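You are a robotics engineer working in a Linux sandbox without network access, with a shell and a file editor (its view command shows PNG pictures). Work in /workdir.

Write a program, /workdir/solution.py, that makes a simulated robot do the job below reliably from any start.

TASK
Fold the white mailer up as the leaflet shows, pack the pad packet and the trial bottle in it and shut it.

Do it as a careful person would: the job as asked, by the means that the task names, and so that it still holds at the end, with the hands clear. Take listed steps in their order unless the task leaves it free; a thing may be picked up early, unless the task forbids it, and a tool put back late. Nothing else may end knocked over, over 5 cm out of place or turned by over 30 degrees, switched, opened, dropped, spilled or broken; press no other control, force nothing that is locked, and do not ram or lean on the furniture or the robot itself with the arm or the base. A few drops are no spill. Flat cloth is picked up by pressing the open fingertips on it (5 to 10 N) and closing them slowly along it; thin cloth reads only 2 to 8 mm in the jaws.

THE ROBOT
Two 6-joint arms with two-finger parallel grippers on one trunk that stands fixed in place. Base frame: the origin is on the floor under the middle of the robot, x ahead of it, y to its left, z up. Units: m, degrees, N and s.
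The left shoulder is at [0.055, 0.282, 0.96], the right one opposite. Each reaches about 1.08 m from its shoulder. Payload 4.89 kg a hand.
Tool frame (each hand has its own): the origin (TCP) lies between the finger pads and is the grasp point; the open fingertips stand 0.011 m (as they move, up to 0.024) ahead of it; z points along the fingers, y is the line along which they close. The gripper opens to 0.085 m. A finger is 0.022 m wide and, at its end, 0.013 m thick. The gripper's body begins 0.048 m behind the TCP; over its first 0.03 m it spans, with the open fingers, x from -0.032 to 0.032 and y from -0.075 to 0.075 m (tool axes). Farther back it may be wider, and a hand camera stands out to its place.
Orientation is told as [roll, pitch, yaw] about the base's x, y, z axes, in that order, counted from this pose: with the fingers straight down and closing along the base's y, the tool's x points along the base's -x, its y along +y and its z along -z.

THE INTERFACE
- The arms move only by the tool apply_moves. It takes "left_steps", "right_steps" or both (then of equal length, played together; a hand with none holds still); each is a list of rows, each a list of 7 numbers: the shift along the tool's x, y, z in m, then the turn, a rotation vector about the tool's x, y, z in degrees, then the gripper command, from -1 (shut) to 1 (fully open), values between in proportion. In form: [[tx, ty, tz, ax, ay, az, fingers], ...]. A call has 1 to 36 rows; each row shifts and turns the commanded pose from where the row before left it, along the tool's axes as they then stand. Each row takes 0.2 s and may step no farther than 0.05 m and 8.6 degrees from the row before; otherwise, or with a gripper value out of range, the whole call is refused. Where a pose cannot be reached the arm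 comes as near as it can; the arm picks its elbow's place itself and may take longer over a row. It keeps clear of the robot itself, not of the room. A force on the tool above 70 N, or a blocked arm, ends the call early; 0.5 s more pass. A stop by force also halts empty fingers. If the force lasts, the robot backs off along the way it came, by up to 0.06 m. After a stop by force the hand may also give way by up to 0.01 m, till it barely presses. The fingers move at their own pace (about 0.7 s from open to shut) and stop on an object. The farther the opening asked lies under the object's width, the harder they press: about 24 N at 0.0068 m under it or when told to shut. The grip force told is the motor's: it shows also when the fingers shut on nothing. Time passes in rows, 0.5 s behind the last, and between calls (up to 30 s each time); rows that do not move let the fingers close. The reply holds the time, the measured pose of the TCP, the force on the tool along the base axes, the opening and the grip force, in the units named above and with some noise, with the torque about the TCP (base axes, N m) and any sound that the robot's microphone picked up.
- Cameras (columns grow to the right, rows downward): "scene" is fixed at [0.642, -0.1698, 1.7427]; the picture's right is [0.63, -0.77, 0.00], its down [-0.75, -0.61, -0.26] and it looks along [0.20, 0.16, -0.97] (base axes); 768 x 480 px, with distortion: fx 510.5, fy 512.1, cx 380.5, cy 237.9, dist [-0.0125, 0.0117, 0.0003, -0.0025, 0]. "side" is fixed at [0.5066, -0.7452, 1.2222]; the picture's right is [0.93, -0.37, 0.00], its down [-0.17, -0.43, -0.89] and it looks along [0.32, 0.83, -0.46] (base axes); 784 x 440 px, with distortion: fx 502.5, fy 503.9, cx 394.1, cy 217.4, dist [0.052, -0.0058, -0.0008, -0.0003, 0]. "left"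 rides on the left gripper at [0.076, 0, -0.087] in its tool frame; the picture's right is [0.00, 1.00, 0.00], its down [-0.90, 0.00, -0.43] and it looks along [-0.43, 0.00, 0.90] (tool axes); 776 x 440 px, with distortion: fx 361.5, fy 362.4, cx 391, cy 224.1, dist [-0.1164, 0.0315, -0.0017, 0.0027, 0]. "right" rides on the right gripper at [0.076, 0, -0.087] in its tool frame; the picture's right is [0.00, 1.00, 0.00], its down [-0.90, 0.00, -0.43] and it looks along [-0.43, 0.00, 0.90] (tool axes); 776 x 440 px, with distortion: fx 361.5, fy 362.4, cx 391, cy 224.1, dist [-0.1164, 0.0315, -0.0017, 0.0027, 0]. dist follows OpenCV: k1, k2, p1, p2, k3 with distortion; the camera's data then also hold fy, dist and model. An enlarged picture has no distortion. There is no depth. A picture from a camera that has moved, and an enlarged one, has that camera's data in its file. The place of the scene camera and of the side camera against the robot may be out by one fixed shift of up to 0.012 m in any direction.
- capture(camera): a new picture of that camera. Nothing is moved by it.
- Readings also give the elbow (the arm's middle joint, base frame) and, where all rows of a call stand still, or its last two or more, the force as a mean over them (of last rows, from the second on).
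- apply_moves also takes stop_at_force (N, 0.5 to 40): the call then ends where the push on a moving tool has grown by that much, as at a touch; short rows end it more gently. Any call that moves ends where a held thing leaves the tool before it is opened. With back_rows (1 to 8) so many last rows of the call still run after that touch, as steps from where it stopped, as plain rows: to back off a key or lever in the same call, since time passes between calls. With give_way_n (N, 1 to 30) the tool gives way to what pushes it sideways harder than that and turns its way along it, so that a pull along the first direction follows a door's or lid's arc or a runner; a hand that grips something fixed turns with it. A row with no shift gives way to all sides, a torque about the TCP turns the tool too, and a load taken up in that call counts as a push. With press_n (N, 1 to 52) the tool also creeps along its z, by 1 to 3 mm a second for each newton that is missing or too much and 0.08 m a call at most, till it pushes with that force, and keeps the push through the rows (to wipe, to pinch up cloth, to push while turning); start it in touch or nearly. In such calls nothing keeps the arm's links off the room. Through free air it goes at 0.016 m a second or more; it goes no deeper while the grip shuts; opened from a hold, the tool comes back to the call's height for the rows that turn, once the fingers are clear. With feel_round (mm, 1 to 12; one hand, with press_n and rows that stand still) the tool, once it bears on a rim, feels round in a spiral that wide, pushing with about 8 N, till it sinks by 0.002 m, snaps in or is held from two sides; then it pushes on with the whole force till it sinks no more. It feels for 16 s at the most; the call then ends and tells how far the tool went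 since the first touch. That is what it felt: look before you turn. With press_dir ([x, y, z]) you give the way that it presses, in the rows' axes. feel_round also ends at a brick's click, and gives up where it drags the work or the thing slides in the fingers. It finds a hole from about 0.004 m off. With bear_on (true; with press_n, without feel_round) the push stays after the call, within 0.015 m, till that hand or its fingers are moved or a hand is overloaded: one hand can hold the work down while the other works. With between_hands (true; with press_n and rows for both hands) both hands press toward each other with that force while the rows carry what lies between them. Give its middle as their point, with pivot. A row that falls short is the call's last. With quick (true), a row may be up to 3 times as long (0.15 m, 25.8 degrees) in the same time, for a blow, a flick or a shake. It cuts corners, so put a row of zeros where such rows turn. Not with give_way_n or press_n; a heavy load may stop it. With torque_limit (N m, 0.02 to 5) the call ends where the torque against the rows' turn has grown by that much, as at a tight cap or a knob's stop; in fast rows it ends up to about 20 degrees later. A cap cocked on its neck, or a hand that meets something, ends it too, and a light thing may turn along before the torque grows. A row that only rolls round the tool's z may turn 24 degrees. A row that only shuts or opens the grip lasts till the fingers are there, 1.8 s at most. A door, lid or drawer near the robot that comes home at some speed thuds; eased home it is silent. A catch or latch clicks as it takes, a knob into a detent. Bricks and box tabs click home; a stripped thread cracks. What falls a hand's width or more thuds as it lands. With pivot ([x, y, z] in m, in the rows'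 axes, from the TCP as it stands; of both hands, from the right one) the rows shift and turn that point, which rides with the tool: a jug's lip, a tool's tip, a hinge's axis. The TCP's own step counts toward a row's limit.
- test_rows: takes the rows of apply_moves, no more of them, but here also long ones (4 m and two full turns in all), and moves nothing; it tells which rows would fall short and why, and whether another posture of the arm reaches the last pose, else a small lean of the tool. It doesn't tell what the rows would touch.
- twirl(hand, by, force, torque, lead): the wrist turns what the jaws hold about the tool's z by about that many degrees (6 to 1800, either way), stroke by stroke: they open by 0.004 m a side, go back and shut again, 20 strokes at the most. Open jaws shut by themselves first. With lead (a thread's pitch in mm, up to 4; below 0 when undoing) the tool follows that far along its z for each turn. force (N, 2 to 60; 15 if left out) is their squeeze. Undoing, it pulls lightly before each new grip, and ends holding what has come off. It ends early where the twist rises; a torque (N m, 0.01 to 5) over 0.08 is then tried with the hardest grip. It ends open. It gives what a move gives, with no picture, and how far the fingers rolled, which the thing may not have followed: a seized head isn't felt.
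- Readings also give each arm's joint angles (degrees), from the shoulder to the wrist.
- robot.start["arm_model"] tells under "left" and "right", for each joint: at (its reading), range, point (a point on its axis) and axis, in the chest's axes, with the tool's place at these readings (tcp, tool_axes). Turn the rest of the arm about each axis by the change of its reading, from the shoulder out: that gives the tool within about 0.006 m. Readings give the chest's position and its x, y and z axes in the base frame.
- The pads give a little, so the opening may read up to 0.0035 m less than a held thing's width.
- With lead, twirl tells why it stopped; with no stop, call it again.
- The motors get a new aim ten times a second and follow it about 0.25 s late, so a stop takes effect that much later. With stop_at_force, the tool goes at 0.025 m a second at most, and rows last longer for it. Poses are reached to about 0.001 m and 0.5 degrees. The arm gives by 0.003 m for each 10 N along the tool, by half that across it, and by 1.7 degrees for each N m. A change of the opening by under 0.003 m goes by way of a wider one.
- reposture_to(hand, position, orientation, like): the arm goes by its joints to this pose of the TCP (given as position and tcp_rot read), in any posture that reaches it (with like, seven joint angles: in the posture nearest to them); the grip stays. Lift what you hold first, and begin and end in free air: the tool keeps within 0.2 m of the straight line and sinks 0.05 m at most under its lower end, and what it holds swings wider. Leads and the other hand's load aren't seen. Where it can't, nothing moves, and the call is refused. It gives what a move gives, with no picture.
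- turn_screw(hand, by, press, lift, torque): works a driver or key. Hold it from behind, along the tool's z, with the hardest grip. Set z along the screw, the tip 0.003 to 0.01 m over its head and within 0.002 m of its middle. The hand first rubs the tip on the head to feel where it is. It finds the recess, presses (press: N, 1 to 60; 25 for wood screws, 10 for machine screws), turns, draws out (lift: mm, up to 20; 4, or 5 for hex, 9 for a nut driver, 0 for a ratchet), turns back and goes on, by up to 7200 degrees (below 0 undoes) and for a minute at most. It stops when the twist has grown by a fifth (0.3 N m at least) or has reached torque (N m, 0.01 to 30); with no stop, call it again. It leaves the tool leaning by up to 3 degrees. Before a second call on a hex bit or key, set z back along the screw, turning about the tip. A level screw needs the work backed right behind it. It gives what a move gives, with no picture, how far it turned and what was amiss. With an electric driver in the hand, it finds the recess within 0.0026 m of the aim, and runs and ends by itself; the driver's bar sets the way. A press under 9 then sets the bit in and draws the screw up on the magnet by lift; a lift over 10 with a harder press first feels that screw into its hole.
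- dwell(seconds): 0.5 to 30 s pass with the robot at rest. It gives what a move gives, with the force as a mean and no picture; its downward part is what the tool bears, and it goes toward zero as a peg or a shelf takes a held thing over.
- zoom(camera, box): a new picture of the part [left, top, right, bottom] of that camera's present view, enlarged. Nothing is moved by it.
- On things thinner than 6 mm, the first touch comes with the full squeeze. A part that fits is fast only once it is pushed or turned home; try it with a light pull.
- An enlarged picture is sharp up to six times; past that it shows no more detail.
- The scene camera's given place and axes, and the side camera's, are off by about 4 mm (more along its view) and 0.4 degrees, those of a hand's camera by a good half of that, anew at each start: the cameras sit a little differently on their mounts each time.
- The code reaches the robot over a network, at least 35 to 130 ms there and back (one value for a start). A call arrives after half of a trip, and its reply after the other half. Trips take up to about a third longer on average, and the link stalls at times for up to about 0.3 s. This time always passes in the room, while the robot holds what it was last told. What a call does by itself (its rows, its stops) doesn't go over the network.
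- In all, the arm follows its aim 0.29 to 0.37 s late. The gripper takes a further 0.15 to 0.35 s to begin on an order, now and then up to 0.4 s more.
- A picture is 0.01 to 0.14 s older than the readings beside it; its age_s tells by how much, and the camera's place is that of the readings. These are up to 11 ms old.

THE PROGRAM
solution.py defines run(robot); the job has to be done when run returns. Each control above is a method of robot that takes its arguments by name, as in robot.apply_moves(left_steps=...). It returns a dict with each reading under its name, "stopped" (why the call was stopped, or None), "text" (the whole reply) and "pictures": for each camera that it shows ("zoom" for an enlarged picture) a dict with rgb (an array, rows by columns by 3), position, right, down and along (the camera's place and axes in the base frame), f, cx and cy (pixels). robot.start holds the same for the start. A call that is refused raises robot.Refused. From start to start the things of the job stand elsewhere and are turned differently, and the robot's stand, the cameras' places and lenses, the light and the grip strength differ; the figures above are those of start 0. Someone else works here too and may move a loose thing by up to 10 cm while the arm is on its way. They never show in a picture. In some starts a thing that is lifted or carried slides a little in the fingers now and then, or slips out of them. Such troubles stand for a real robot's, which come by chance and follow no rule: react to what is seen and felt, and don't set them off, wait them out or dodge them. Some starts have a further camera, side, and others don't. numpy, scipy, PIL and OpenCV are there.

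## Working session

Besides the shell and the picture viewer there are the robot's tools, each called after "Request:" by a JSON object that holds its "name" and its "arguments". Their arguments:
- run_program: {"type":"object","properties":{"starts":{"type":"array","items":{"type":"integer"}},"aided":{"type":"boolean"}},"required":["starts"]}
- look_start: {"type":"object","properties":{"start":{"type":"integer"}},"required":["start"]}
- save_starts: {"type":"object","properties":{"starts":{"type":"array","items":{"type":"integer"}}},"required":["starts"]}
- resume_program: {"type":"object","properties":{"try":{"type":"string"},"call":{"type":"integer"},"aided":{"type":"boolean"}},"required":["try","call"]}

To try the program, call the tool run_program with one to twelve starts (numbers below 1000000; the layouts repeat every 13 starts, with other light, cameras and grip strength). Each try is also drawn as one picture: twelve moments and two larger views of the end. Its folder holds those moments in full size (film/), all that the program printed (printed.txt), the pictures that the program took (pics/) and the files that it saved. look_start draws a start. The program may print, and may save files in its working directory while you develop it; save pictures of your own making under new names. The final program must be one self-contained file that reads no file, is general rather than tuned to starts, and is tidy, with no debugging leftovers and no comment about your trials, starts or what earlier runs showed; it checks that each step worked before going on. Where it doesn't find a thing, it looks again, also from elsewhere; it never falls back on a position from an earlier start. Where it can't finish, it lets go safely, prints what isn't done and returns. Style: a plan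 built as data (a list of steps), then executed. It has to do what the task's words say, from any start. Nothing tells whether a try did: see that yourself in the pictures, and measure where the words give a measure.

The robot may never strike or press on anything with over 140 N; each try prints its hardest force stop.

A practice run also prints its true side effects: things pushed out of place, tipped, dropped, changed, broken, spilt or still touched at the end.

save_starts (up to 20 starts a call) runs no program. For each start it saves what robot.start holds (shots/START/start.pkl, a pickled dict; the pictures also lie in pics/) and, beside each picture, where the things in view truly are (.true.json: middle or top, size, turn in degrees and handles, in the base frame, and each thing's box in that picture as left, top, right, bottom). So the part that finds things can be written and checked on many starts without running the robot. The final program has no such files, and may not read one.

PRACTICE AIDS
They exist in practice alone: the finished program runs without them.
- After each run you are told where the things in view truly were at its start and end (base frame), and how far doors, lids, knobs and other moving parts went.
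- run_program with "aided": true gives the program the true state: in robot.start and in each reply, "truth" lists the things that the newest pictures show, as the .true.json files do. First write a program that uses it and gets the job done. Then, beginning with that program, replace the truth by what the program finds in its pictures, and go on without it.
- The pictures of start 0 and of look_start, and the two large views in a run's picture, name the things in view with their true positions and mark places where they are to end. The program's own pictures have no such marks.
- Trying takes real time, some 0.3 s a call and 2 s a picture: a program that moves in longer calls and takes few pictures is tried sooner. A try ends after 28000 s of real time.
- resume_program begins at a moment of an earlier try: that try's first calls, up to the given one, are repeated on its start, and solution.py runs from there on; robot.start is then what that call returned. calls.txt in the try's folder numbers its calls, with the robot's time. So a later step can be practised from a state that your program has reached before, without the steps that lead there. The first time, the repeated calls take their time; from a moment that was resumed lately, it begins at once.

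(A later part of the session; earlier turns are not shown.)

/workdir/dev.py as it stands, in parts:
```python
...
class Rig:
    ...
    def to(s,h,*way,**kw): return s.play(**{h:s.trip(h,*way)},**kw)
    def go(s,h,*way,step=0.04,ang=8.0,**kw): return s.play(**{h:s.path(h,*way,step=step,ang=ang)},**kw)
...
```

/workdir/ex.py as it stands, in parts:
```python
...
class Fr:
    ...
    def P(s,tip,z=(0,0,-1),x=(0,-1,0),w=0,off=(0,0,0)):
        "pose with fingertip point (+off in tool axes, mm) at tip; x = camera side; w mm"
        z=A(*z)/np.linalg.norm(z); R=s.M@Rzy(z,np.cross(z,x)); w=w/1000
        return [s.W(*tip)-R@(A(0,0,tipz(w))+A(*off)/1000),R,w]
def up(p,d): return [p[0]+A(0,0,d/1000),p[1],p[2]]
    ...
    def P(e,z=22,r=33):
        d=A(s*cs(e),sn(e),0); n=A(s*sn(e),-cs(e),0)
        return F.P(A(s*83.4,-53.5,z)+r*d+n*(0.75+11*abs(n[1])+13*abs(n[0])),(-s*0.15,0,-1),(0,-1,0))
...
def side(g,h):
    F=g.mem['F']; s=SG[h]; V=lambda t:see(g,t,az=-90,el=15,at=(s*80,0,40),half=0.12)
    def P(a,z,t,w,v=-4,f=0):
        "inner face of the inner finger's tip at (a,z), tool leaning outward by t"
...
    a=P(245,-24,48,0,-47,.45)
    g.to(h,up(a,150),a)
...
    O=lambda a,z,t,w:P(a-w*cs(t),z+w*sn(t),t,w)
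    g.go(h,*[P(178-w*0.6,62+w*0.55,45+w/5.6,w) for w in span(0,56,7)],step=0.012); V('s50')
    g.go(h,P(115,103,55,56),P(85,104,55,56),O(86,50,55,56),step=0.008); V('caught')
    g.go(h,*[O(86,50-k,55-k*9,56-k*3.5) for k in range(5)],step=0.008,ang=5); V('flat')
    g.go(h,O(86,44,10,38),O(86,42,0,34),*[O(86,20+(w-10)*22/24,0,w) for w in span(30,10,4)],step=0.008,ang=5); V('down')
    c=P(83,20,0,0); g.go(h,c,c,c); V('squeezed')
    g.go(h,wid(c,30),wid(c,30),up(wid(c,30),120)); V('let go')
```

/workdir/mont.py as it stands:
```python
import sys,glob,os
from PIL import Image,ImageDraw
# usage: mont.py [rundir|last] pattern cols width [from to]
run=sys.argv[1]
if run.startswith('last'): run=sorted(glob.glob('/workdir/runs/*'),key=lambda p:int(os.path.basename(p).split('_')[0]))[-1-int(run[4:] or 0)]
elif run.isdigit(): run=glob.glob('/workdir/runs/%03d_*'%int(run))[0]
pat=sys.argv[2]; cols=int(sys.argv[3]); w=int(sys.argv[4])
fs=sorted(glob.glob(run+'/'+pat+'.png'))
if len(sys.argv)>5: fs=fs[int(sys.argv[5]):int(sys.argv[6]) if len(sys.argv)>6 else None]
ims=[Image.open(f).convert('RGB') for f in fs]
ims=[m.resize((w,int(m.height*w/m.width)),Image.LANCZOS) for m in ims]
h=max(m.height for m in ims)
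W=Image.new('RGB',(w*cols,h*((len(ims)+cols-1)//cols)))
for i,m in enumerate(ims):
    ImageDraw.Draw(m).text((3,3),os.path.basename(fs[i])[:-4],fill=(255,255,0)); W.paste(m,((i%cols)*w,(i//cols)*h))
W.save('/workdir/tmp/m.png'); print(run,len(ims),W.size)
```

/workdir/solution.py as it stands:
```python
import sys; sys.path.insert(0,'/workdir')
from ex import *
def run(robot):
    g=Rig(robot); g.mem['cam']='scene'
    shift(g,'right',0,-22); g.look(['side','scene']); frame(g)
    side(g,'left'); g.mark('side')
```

View /workdir/tmp/m.png

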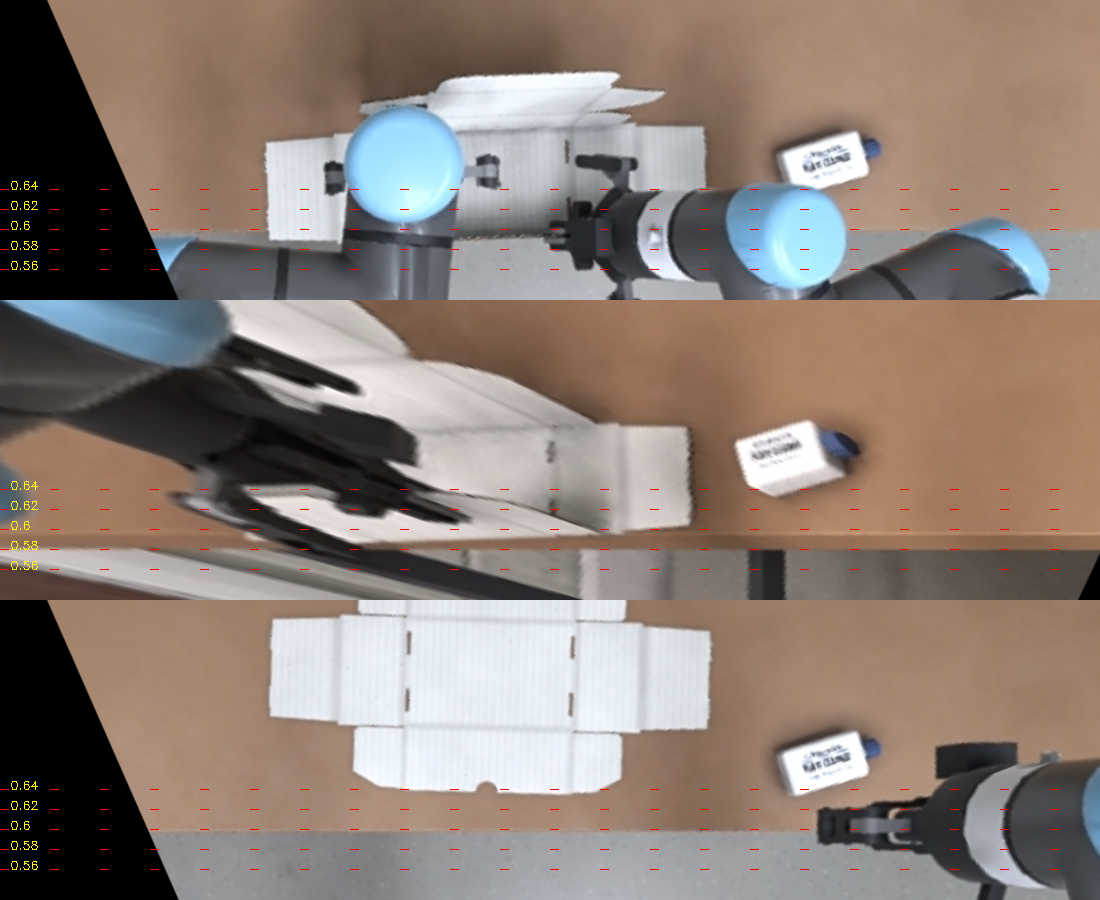

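```bash
cd /workdir
python3 - <<'E'
s=open('ex.py').read()
s=s.replace("    g.to(h,up(a,150),a)\n    g.go(h,P(202","    g.to(h,up(a,150),up(a,45)); assert not g.go(h,a,step=0.006,stop_at_force=8)['stopped']\n    g.go(h,P(202")
open('ex.py','w').write(s)
s=open('mont.py').read()
s=s.replace("ims=[Image.open","if not fs: Image.new('RGB',(8,8)).save('/workdir/tmp/m.png'); sys.exit('no pictures')\nims=[Image.open",1)
open('mont.py','w').write(s)
E
sed -i "s/0,-22)/0,-48)/" solution.py
```

```text
(no output)
```

Request:
{"name": "resume_program", "arguments": {"try": "019_start4", "call": 39, "aided": true}}

```text
start 4: the program ran to its end; ended at 113 s after 21 calls; force stops 0; side effects: mailer front is still touched; picture: runs/022_start4/film.png
truly, at the start (base frame, m): white mailer middle [0.749, 0.106, 0.741], turned -92.0 degrees; pad packet middle [0.916, 0.352, 0.749], turned -1.0 degrees; white mailer inside top [0.753, 0.106, 0.742], turned -92.0 degrees; trial bottle middle [0.661, -0.228, 0.75], turned -73.0 degrees; white mailer right front ear middle [0.662, 0.002, 0.741], turned to -0.0 degrees (shut 90.0, open 0.0); white mailer right inner wall middle [0.743, -0.08, 0.741], turned to 0.0 degrees (shut 90.0, open 0.0); white mailer right wall top middle [0.744, -0.046, 0.741], turned to 0.0 degrees (shut 90.0, open 0.0); white mailer right outer wall middle [0.745, -0.012, 0.741], turned to -0.0 degrees (shut 90.0, open 0.0); white mailer front wall middle [0.664, 0.109, 0.741], turned to 0.0 degrees (shut 90.0, open 0.0); white mailer right back ear middle [0.829, -0.003, 0.741], turned to 0.0 degrees (shut 90.0, open 0.0)
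truly, at the end (base frame, m): white mailer middle [0.612, 0.109, 0.742], turned -88.0 degrees; pad packet middle [0.916, 0.352, 0.749], turned -1.0 degrees; white mailer inside top [0.616, 0.109, 0.743], turned -88.0 degrees; trial bottle middle [0.661, -0.228, 0.75], turned -73.0 degrees; white mailer right front ear middle [0.562, 0.0, 0.77], turned to 0.1 degrees (shut 90.0, open 0.0); white mailer front wall middle [0.559, 0.107, 0.771], turned to 91.6 degrees (shut 90.0, open 0.0); white mailer left lid wing middle [0.673, 0.213, 0.86], turned to 1.1 degrees (shut 90.0, open 0.0); white mailer right outer wall middle [0.616, -0.009, 0.742], turned to 0.4 degrees (shut 90.0, open 0.0); white mailer left wall top middle [0.607, 0.202, 0.807], turned to 43.3 degrees (shut 90.0, open 0.0); white mailer left inner wall middle [0.608, 0.171, 0.8], turned to 71.1 degrees (shut 90.0, open 0.0); white mailer lid middle [0.677, 0.111, 0.86], turned to 0.7 degrees (shut 90.0, open 0.0); white mailer tuck flap middle [0.685, 0.112, 0.94], turned to 0.2 degrees (shut 90.0, open 0.0); white mailer right wall top middle [0.618, -0.043, 0.742], turned to -0.4 degrees (shut 90.0, open 0.0); white mailer right back ear middle [0.673, 0.004, 0.774], turned to 0.1 degrees (shut 90.0, open 0.0); white mailer back wall middle [0.669, 0.111, 0.776], turned to 81.9 degrees (shut 90.0, open 0.0); white mailer left outer wall middle [0.608, 0.199, 0.773], turned to 81.8 degrees (shut 90.0, open 0.0)
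truly, parts that move: white mailer right front ear turns from 90 (shut) to 0 (open) degrees: -0 at the start, -0 to 0.1 on the way, 0.1 at the end; white mailer right inner wall turns from 90 (shut) to 0 (open) degrees: 0 at the start, 0 to 0.4 on the way, 0.4 at the end; white mailer right wall top turns from 90 (shut) to 0 (open) degrees: 0 at the start, -0.4 to 0 on the way, -0.4 at the end; white mailer right outer wall turns from 90 (shut) to 0 (open) degrees: -0 at the start, -0 to 0.4 on the way, 0.4 at the end; white mailer front wall turns from 90 (shut) to 0 (open) degrees: 0 at the start, 0 to 92 on the way, 91.6 at the end; white mailer right back ear turns from 90 (shut) to 0 (open) degrees: 0 at the start, 0 to 0.1 on the way, 0.1 at the end; white mailer left lid wing turns from 90 (shut) to 0 (open) degrees: 1.2 at the start, 1.1 to 1.2 on the way, 1.1 at the end; white mailer left front ear turns from 90 (shut) to 0 (open) degrees: 85.5 at the start, 85.5 to 89.9 on the way, 89.5 at the end
 #41 [0.614, 0.109, 0.742] -88.0 3 Bw=83 Fw=92 LBe=83 LFe=86 Llidwg=1 lid=1
s30 z#46 [0.613, 0.109, 0.742] -88.0 3 Bw=83 Fw=92 LBe=83 LFe=88 Liw=7 Llidwg=1 Low=32 Lwt=8
      F [-1 -1 -1] [-1  1  5] w 0.0002 0.0022
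s50 z#48 [0.613, 0.109, 0.742] -88.0 3 Bw=83 Fw=92 LBe=83 LFe=89 Liw=6 Llidwg=1 Low=57 Lwt=6
      F [0 0 0] [1 0 6] w 0.0564 0.0022
caught z#50 [0.613, 0.108, 0.742] -88.0 3 Bw=81 Fw=92 LBe=90 LFe=90 Liw=13 Llidwg=1 Low=90 Lwt=32 lid=1
      F [-1  0  1] [1 1 6] w 0.0568 0.0022
flat z#52 [0.613, 0.108, 0.742] -88.0 2 Bw=82 Fw=92 LBe=90 LFe=90 Liw=34 Llidwg=1 Low=90 Lwt=66 lid=1
      F [-1  0  0] [1 0 7] w 0.042 0.0022
down z#54 [0.613, 0.108, 0.742] -88.0 2 Bw=82 Fw=91 LBe=90 LFe=90 Liw=109 Llidwg=1 Low=90 Lwt=67
      F [ 2 -1  0] [ 1 -2  6] w 0.0095 0.0022
squeezed z#56 [0.613, 0.109, 0.742] -88.0 2 Bw=82 Fw=91 LBe=90 LFe=90 Liw=114 Llidwg=1 Low=90 Lwt=67
      F [2 0 0] [-1 -1  7] w 0.0061 0.0022
let go z#58 [0.612, 0.109, 0.742] -88.0 2 Bw=82 Fw=92 Liw=71 Llidwg=1 Low=82 Lwt=43 lid=1
      F [0 0 0] [-1  0  7] w 0.0303 0.0022
MARK side t=113.0
```

```bash
cd /workdir && python3 mont.py last 'pics/*zoom' 4 400
```

```text
/workdir/runs/022_start4 7 (1600, 500)
```

View /workdir/tmp/m.png

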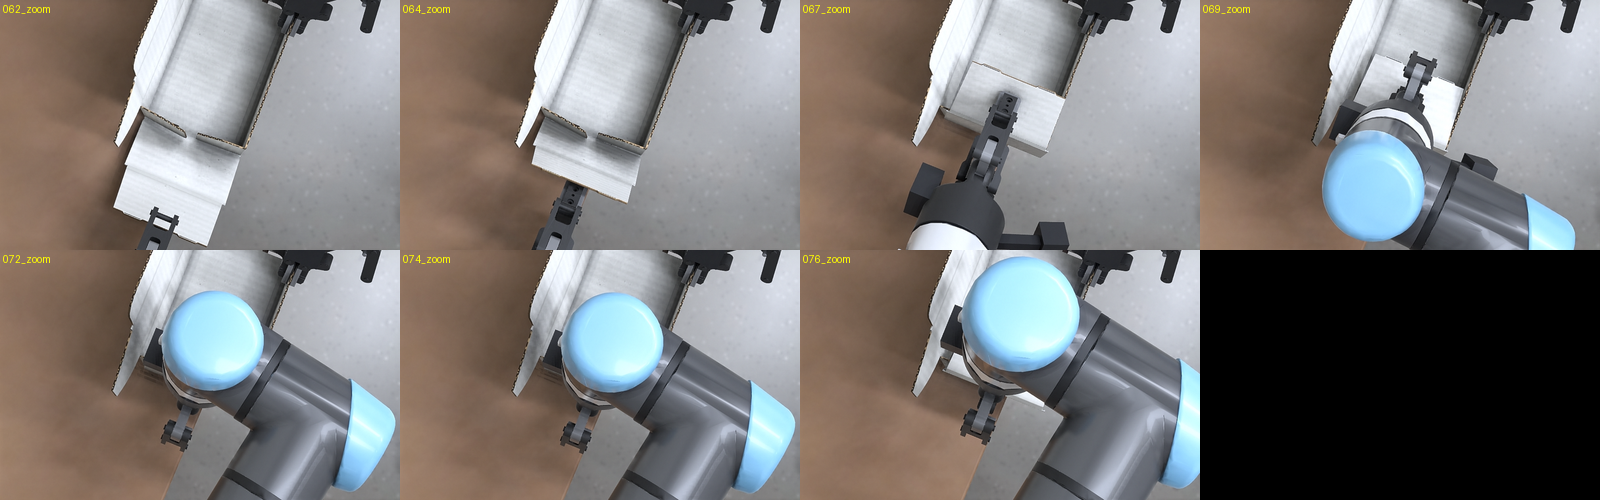

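```bash
cd /workdir && wc -l dev.py ex.py lsim.py solution.py
```

```text
  151 dev.py
   98 ex.py
  171 lsim.py
    6 solution.py
  426 total
```

```bash
cd /workdir && cat dev.py && cat ex.py && cat solution.py
```

```text
import numpy as np, time, json, pickle
np.set_printoptions(suppress=True)
from scipy.spatial.transform import Rotation as Rot
R0=np.diag([-1.,1.,-1.])
def rpy2R(a): return Rot.from_euler('xyz',a,degrees=True).as_matrix()@R0
def R2rpy(R): return Rot.from_matrix(R@R0.T).as_euler('xyz',degrees=True)
def rot(axis,deg):
    a=np.array(axis,float); return Rot.from_rotvec(a/np.linalg.norm(a)*np.radians(deg)).as_matrix()
def Rz(d): return rot([0,0,1],d)
def A(*x): return np.array(x,float)
def G(w): return float(np.clip(w/0.085*2-1,-1,1))
def tipz(w):
    y=0.037-(0.0854-w)/2
    return 0.011+np.sqrt(0.0575**2-y*y)-0.044
SH={'left':'L','right':'R','front':'F','back':'B','outer':'o','inner':'i','wall':'w','top':'t','ear':'e','lid':'lid','wing':'wg','tuck':'tuck','flap':''}
class Rig:
    def __init__(s,robot):
        s.r=robot; s.last=robot.start; s.cmd={}; s.T={}; s.n=0
        for h in('left','right'):
            s.sync(h); s.cmd[h][2]=s.last[h+'_width'] if s.last[h+'_width']>0.004 else 0
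        s.take(robot.start); st=pickle.load(open('/workdir/shots/0/start.pkl','rb')); s.kin={h:Kin(st,h) for h in('left','right')}
        if robot.start['t']>0:
            import glob,os
            num=lambda f:np.array(os.path.basename(f)[:-4].split('_'),float)
            k=num(s.key(robot.start))
            f=min(glob.glob('/workdir/states/*.pkl'),key=lambda f:(round(np.linalg.norm((num(f)-k)/[0.03*k[0]+1,0.004,0.004])/2),-os.path.getmtime(f)))
            s.cmd,s.T,s.cams,s.mem,s.n=pickle.load(open(f,'rb'))
        else: s.cams={k:dict(v,rgb=np.zeros(v['rgb'].shape[:2]+(0,))) for k,v in robot.start['pictures'].items()}; s.mem={}
    def key(s,r): return '/workdir/states/%.1f_%.3f_%.3f.pkl'%(r['t'],r['left_position'][0],r['right_position'][0])
    def mark(s,tag=''):
        s.take(s.r.dwell(seconds=0.5)); s.n+=1
        pickle.dump((s.cmd,s.T,s.cams,s.mem,s.n),open(s.key(s.last),'wb')); print('MARK',tag,'t=%.1f'%s.last['t'])
    def take(s,r):
        s.last=r if 'left_position' in r else s.last
        s.fresh=set()
        tr=r.get('truth') or []
        if isinstance(tr,dict): tr=tr['things']
        for t in tr: s.T[t['name']]=t; s.fresh.add(t['name'])
    def meas(s,h): return np.array(s.last[h+'_position']),rpy2R(s.last[h+'_tcp_rot'])
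    def sync(s,h):
        p,R=s.meas(h); s.cmd[h]=[p,R,s.cmd[h][2] if h in s.cmd else 0.085]
    def F(s,h): return np.array(s.last[h+'_ft_force'])
    def angles(s):
        return ' '.join(''.join(SH[w] for w in n.split()[2:])+'=%.0f'%s.T[n]['now'] for n in sorted(s.fresh) if abs(s.T[n].get('now',0))>0.5)
    def look(s,cams=('scene',),tag=''):
        fr=set()
        for c in cams:
            s.take(s.r.capture(camera=c)); s.n+=1; fr|=s.fresh
        s.fresh=fr; m=s.T.get('white mailer',{})
        print(tag,'#%d'%s.n,m.get('centre'),m.get('yaw'),m.get('tilt'),s.angles())
    def frame(s):
        m=s.T['white mailer']; return A(m['centre'][0],m['centre'][1],0.74),Rz(m['yaw'])
    def interp(s,a,b,step=0.04,ang=8.0,n=None):
        rv=Rot.from_matrix(a[1].T@b[1]).as_rotvec()
        if n is None: n=max(1,int(np.ceil(max(np.linalg.norm(b[0]-a[0])/step,np.degrees(np.linalg.norm(rv))/ang)-1e-9)))
        return [[a[0]+(b[0]-a[0])*k/n,a[1]@Rot.from_rotvec(rv*k/n).as_matrix(),b[2]] for k in range(1,n+1)]
    def rows(s,h,path):
        out=[];p,R,_=s.cmd[h]
        for q,Q,w in path:
            out.append([*map(float,R.T@(q-p)),*map(float,np.degrees(Rot.from_matrix(R.T@Q).as_rotvec())),G(w)]); p,R=q,Q
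        return out
    def play(s,left=None,right=None,**kw):
        P={h:list(p) for h,p in(('left',left),('right',right)) if p}
        n=max(len(p) for p in P.values())
        for p in P.values(): p+=[p[-1]]*(n-len(p))
        for h,p in P.items():
            q=np.delete(s.last[h+'_joint angles'],2)
            for j,(a,b,_) in enumerate(p):
                q,e=s.kin[h].ik(a,b,q)
                if e>0.002: raise RuntimeError('UNREACH %s row %d/%d %s %s e=%.3f'%(h,j,n,np.round(a,3),np.round(q),e))
        for i in range(0,n,36):
            r=s.r.apply_moves(**{h+'_steps':s.rows(h,p[i:i+36]) for h,p in P.items()},**kw); s.n+=1
            s.take(r)
            for h,p in P.items(): s.cmd[h]=list(p[i:i+36][-1])
            short=[k+': '+str(r[k]) for k in r if 'reach' in k or 'short' in str(r[k])[:300] and k not in('text','truth')]
            if short:
                print('SHORT',s.n,short)
                raise RuntimeError('short')
            if r['stopped'] or 'press_n' in kw:
                for h in P: s.sync(h)
            known=("mean force",'position','tcp_rot','ft_force','ft_torque','width','grasp_force','joint angles','elbow','axes',"z of")
            for k in r:
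                if k not in('t','text','stopped','truth','pictures') and not k.endswith(known) and not k.startswith('stopped'): print('  NOTE',s.n,k,':',r[k])
            if r['stopped']:
                if 'stop_at_force' not in kw: raise RuntimeError('STOP %d %s'%(s.n,r['stopped']))
                break
        return r
    def path(s,h,*way,step=0.04,ang=8.0):
        a=s.cmd[h];out=[]
        for w in way:
            b=[a[i] if i>=len(w) or w[i] is None else w[i] for i in range(3)]; b[0]=np.array(b[0],float)
            out+=s.interp(a,b,step,ang); a=b
        return out
    def trip(s,h,*way,step=0.045,ang=8.0):
        "like path, but turns the way that keeps joint 6 in range"
        k=s.kin[h]; a=s.cmd[h]; out=[]; qa,_=k.ik(a[0],a[1],np.delete(s.last[h+'_joint angles'],2))
        for b in way:
            b=[a[i] if i>=len(b) or b[i] is None else b[i] for i in range(3)]
            qb=k.solve(b[0],b[1]); n=max(1,int(np.ceil(np.linalg.norm(b[0]-a[0])/step)))
            while True:
                Rs=[a[1]]+[k.fk(qa+(qb-qa)*i/n)[1] for i in range(1,n)]+[b[1]]
                if max(Rot.from_matrix(x.T@y).magnitude() for x,y in zip(Rs,Rs[1:]))<np.radians(ang): break
                n+=1
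            out+=[[a[0]+(b[0]-a[0])*i/n,Rs[i],b[2]] for i in range(1,n+1)]; a,qa=b,qb
        return out
    def to(s,h,*way,**kw): return s.play(**{h:s.trip(h,*way)},**kw)
    def go(s,h,*way,step=0.04,ang=8.0,**kw): return s.play(**{h:s.path(h,*way,step=step,ang=ang)},**kw)
    def st(s,h,tag=''):
        p,R=s.meas(h); print(tag,h,'t',s.last['t'],'p',p,'err',np.round((p-s.cmd[h][0])*1000,1),'rot',s.last[h+'_tcp_rot'],'F',s.last[h+'_ft_force'],'w',s.last[h+'_width'])

class Kin:
    def __init__(s,start,h):
        m=start['arm_model'][h]; idx=[0,1,3,4,5,6]
        C=np.array(start['chest position'])
        s.at=np.array(m['at'])[idx]; s.rng=np.array(m['range'])[idx]
        s.pt=np.array(m['point'])[idx]+C; s.ax=np.array(m['axis'])[idx]; s.ax/=np.linalg.norm(s.ax,axis=1)[:,None]
        s.p=np.array(m['tcp'])+C; s.R=np.array(m['tool_axes']).T
    def fk(s,q):
        R=np.eye(3);t=np.zeros(3);pts=[];axs=[]
        for i in range(6):
            pts.append(R@s.pt[i]+t); axs.append(R@s.ax[i])
            Q=Rot.from_rotvec(s.ax[i]*np.radians(q[i]-s.at[i])).as_matrix()
            t=t+R@(s.pt[i]-Q@s.pt[i]); R=R@Q
        return R@s.p+t,R@s.R,np.array(pts),np.array(axs)
    def ik(s,p,R,q,it=40):
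        q=np.array(q,float)
        for _ in range(it):
            P,Q,pts,axs=s.fk(q)
            e=np.r_[p-P,0.3*Rot.from_matrix(R@Q.T).as_rotvec()]
            if np.linalg.norm(e)<2e-4: break
            J=np.r_[np.cross(axs,P-pts).T,0.3*axs.T]
            d=np.degrees(J.T@np.linalg.solve(J@J.T+1e-4*np.eye(6),e))
            q=np.clip(q+d*min(1,20/abs(d).max()),s.rng[:,0],s.rng[:,1])
        return q,np.linalg.norm(e)
    def solve(s,p,R):
        for q6 in(0,120,-120):
            q,e=s.ik(p,R,[0,30,90,120,90,q6],100)
            if e<0.001: return q
        raise RuntimeError('no ik %s %s'%(p,np.round(q)))
def px(c,p):
    d=np.array(p)-c['position']; z=d@c['along']
    return c['cx']+c['f']*(d@c['right'])/z, c['cy']+c['f']*(d@c['down'])/z, c['f']/z
def zoom(g,cam,p,half=0.1,tag=''):
    c=g.r.start['pictures'][cam] if 'cams' not in g.__dict__ else g.cams[cam]
    x,y,k=px(c,p); half*=k; H,W=c['rgb'].shape[:2]
    r=g.r.zoom(camera=cam,box=[int(max(0,x-half*1.7)),int(max(0,y-half)),int(min(W,x+half*1.7)),int(min(H,y+half))]); g.take(r); g.n+=1
    m=g.T.get('white mailer',{})
    print(tag,'z#%d'%g.n,m.get('centre'),m.get('yaw'),m.get('tilt'),g.angles())
    return r
def Rzy(z,y):
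    z=A(*z)/np.linalg.norm(z); y=A(*y); y=y-z*(y@z); y/=np.linalg.norm(y); return np.array([np.cross(y,z),y,z]).T
from dev import *
cs=lambda d:np.cos(np.radians(d))
sn=lambda d:np.sin(np.radians(d))
SG={'left':-1,'right':1}
def span(a,b,d=8): return np.linspace(a,b,int(np.ceil(abs(b-a)/d))+1)
class Fr:
    def __init__(s,o,M): s.o=o; s.M=M
    def W(s,*p): return s.o+s.M@A(*p)/1000
    def L(s,p): return s.M.T@(np.array(p)-s.o)*1000
    def P(s,tip,z=(0,0,-1),x=(0,-1,0),w=0,off=(0,0,0)):
        "pose with fingertip point (+off in tool axes, mm) at tip; x = camera side; w mm"
        z=A(*z)/np.linalg.norm(z); R=s.M@Rzy(z,np.cross(z,x)); w=w/1000
        return [s.W(*tip)-R@(A(0,0,tipz(w))+A(*off)/1000),R,w]
def up(p,d): return [p[0]+A(0,0,d/1000),p[1],p[2]]
def back(p,d): return [p[0]-p[1][:,2]*d/1000,p[1],p[2]]
def wid(p,w): return [p[0],p[1],w/1000]
def both(g,L,R,**kw):
    k={x:kw.pop(x) for x in('step','ang') if x in kw}
    return g.play(left=g.path('left',*L,**k),right=g.path('right',*R,**k),**kw)
def see(g,tag,cam=None,at=(0,0,40),half=0.16,**kw):
    if type(g.r).__name__=='Sim':
        g.look(tag=tag); g.r.report(); g.r.snap(tag,at=tuple(A(*at)/1000+A(0,0,0.03)),**kw)
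    else:
        cam=cam or g.mem.get('cam','side'); F=g.mem['F']; zoom(g,cam if cam in g.cams else 'scene',F.W(*at),half,tag)
    print('      F',*[np.round(g.mem['F'].M.T@g.F(h)).astype(int) for h in SG],'w',g.last['left_width'],g.last['right_width'])
def frame(g):
    g.mem['F']=F=Fr(*g.frame()); return F
def pull(g,edge,v_edge=-40):
    F=frame(g); T=Fr(A(edge-v_edge/1000,F.o[1],0.74),Rz(-90))
    st=[F.P((s*175,75,0),x=(s,0,0),off=(0,0,0)) for s in(-1,1)]
    en=[T.P((s*175,50.4+6.5,0),x=(s,0,0)) for s in(-1,1)]
    both(g,[up(st[0],80),up(st[0],4)],[up(st[1],80),up(st[1],4)])
    both(g,[up(st[0],-2.5)],[up(st[1],-2.5)],step=0.003)
    both(g,[up(en[0],-2.5)],[up(en[1],-2.5)],step=0.012)
    both(g,[up(T.P((-175,65,0),x=(-1,0,0)),8),up(en[0],150)],[up(T.P((175,65,0),x=(1,0,0)),8),up(en[1],150)])
    g.mem['F']=T
def wallgrip(F,h,th,el,w=0,u=52,r=30,lean=20):
    "pinch on the front wall: base rolled by th about the back hinge, tool at elevation el"
    H=A(SG[h]*u,53.5-107*cs(th),0.75+107*sn(th)); d=A(0,-cs(el),sn(el))
    p=F.P(H+r*d,-d*cs(lean)-A(SG[h]*sn(lean),0,0),(SG[h],0,0),0); p[2]=w/1000; return p
def roll(g,top=146):
    F=frame(g)
    p=wallgrip(F,'right',0,20,56); q=[p[0]+F.M@A(0,-0.06,0),p[1],p[2]]
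    hold=F.P((-62,195,0),(0.2,0,-1),(-1,0,0))
    both(g,[up(hold,60)],[up(q,100),q])
    g.go('right',p,step=0.02); g.go('right',wid(p,0)); see(g,'pinched',az=-20)
    g.go('left',up(hold,5),up(hold,-2),step=0.02)
    el=lambda th:min(90,20+th*0.75)
    g.go('right',*[wallgrip(F,'right',t,el(t)) for t in span(0,60,6)])
    g.go('right',*[wallgrip(F,'right',t,el(t)) for t in span(60,110,6)])
    g.go('left',up(hold,30),F.P((-280,195,80),(0.2,0,-1),(-1,0,0)))
    g.go('right',*[wallgrip(F,'right',t,el(t)) for t in span(110,135,6)])
    g.go('right',*[wallgrip(F,'right',t,el(t)) for t in span(135,top,2)]); see(g,'top',az=-10,at=(0,80,60))
    g.r.dwell(seconds=10)
    g.go('right',*[wallgrip(F,'right',t,np.interp(t,[0,70,120],[90,50,90])) for t in span(top,70,6)])
    g.go('right',*[wallgrip(F,'right',t,np.interp(t,[0,70,120],[90,50,90])) for t in span(70,0,6)]); see(g,'down',az=-10)

def front_ear(g,h,top=163):
    F=g.mem['F']; s=SG[h]
    def P(e,z=22,r=33):
        d=A(s*cs(e),sn(e),0); n=A(s*sn(e),-cs(e),0)
        return F.P(A(s*83.4,-53.5,z)+r*d+n*(0.75+11*abs(n[1])+13*abs(n[0])),(-s*0.15,0,-1),(0,-1,0))
    g.to(h,up(P(-20),110),P(-20))
    g.go(h,*[P(e) for e in span(-20,top,12)]); see(g,'f ear',az=90+s*130,el=40)
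    g.go(h,*[P(e) for e in span(top,110,12)],up(P(110),90),step=0.02)
def back_ear(g,h,top=163):
    F=g.mem['F']; s=SG[h]
    def P(e):
        k=lambda *v:np.interp(e,[0,60,100,160],v)
        d=A(s*cs(e),-sn(e),0); n=A(s*sn(e),cs(e),0); t=k(0,25,70,90)
        return F.P(A(s*83.4,53.5,k(16,14,10,7))+k(40,38,35,33)*d+n*k(14,14,13,12),(-s*k(.85,.8,.45,.2),k(0,.05,.25,.36),-1),(s*cs(t),-sn(t),0))
    a=P(0); a[0]=a[0]+F.M@A(0,0.028,0); b=[a[0]+F.M@A(s*0.04,0,0),a[1],0]
    g.to(h,up(b,100),b,a); see(g,'b ear0',az=90+s*130,el=40)
    g.go(h,*[P(e) for e in span(0,90,10)],step=0.015); see(g,'b ear90',az=90+s*130,el=40)
    g.go(h,*[P(e) for e in span(90,top,10)]); see(g,'b ear',az=90+s*130,el=40)
    g.go(h,*[P(e) for e in span(top,70,12)],back(P(70),60),step=0.02)
    n=lambda t,u=120:F.P((s*u,53.5+125*cs(t)+9,125*sn(t)),(-s*1.2,-0.1,-1),(s,0,0))
    g.go(h,n(100,185),n(60,185),n(60)); g.go(h,n(97),step=0.015); g.go(h,n(70),n(70,185)); see(g,'nudged',az=90+s*130,el=40)
def turned(p,c,axis,deg):
    Q=rot(axis,deg); return [c+Q@(p[0]-c),Q@p[1],p[2]]
def shift(g,h,du,dv):
    F=g.mem['F']; d=F.M@A(du,dv,0)/1000; p=g.cmd[h]; g.go(h,(p[0]+d,),step=0.006); g.mem['F']=Fr(F.o+d,F.M)
def side(g,h):
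    F=g.mem['F']; s=SG[h]; V=lambda t:see(g,t,az=-90,el=15,at=(s*80,0,40),half=0.12)
    def P(a,z,t,w,v=-4,f=0):
        "inner face of the inner finger's tip at (a,z), tool leaning outward by t"
        y=A(s*cs(t),0,-sn(t)); return F.P(A(s*a,v,z)+y*w/2,(-s*sn(t),f,-cs(t)),(0,-1,0),w)
    a=P(245,-24,48,0,-47,.45)
    g.to(h,up(a,150),up(a,45)); assert not g.go(h,a,step=0.006,stop_at_force=8)['stopped']
    g.go(h,P(202,-24,48,0,-47,.45),step=0.02)
    g.go(h,P(200,-10,48,0,-46,.45),P(198,16,48,0,-43,.3),P(194,38,48,0,-28,.1),P(182,58,45,0),step=0.008); V('s30')
    O=lambda a,z,t,w:P(a-w*cs(t),z+w*sn(t),t,w)
    g.go(h,*[P(178-w*0.6,62+w*0.55,45+w/5.6,w) for w in span(0,56,7)],step=0.012); V('s50')
    g.go(h,P(115,103,55,56),P(85,104,55,56),O(86,50,55,56),step=0.008); V('caught')
    g.go(h,*[O(86,50-k,55-k*9,56-k*3.5) for k in range(5)],step=0.008,ang=5); V('flat')
    g.go(h,O(86,44,10,38),O(86,42,0,34),*[O(86,20+(w-10)*22/24,0,w) for w in span(30,10,4)],step=0.008,ang=5); V('down')
    c=P(83,20,0,0); g.go(h,c,c,c); V('squeezed')
    g.go(h,wid(c,30),wid(c,30),up(wid(c,30),120)); V('let go')
import sys; sys.path.insert(0,'/workdir')
from ex import *
def run(robot):
    g=Rig(robot); g.mem['cam']='scene'
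    shift(g,'right',0,-48); g.look(['side','scene']); frame(g)
    side(g,'left'); g.mark('side')
```

```bash
cd /workdir && python3 mont.py 22 'film/*' 3 600 3 12; ls start0/pics; ls runs/022_start4; ls tmp | head -80
```

```text
/workdir/runs/022_start4 9 (1800, 1125)
000_left.json
000_left.png
000_right.json
000_right.png
000_scene.json
000_scene.png
000_side.json
000_side.png
calls.txt
film
film.png
pics
printed.txt
solution.py
l1.pkl
m.png
m1.png
m2.png
```

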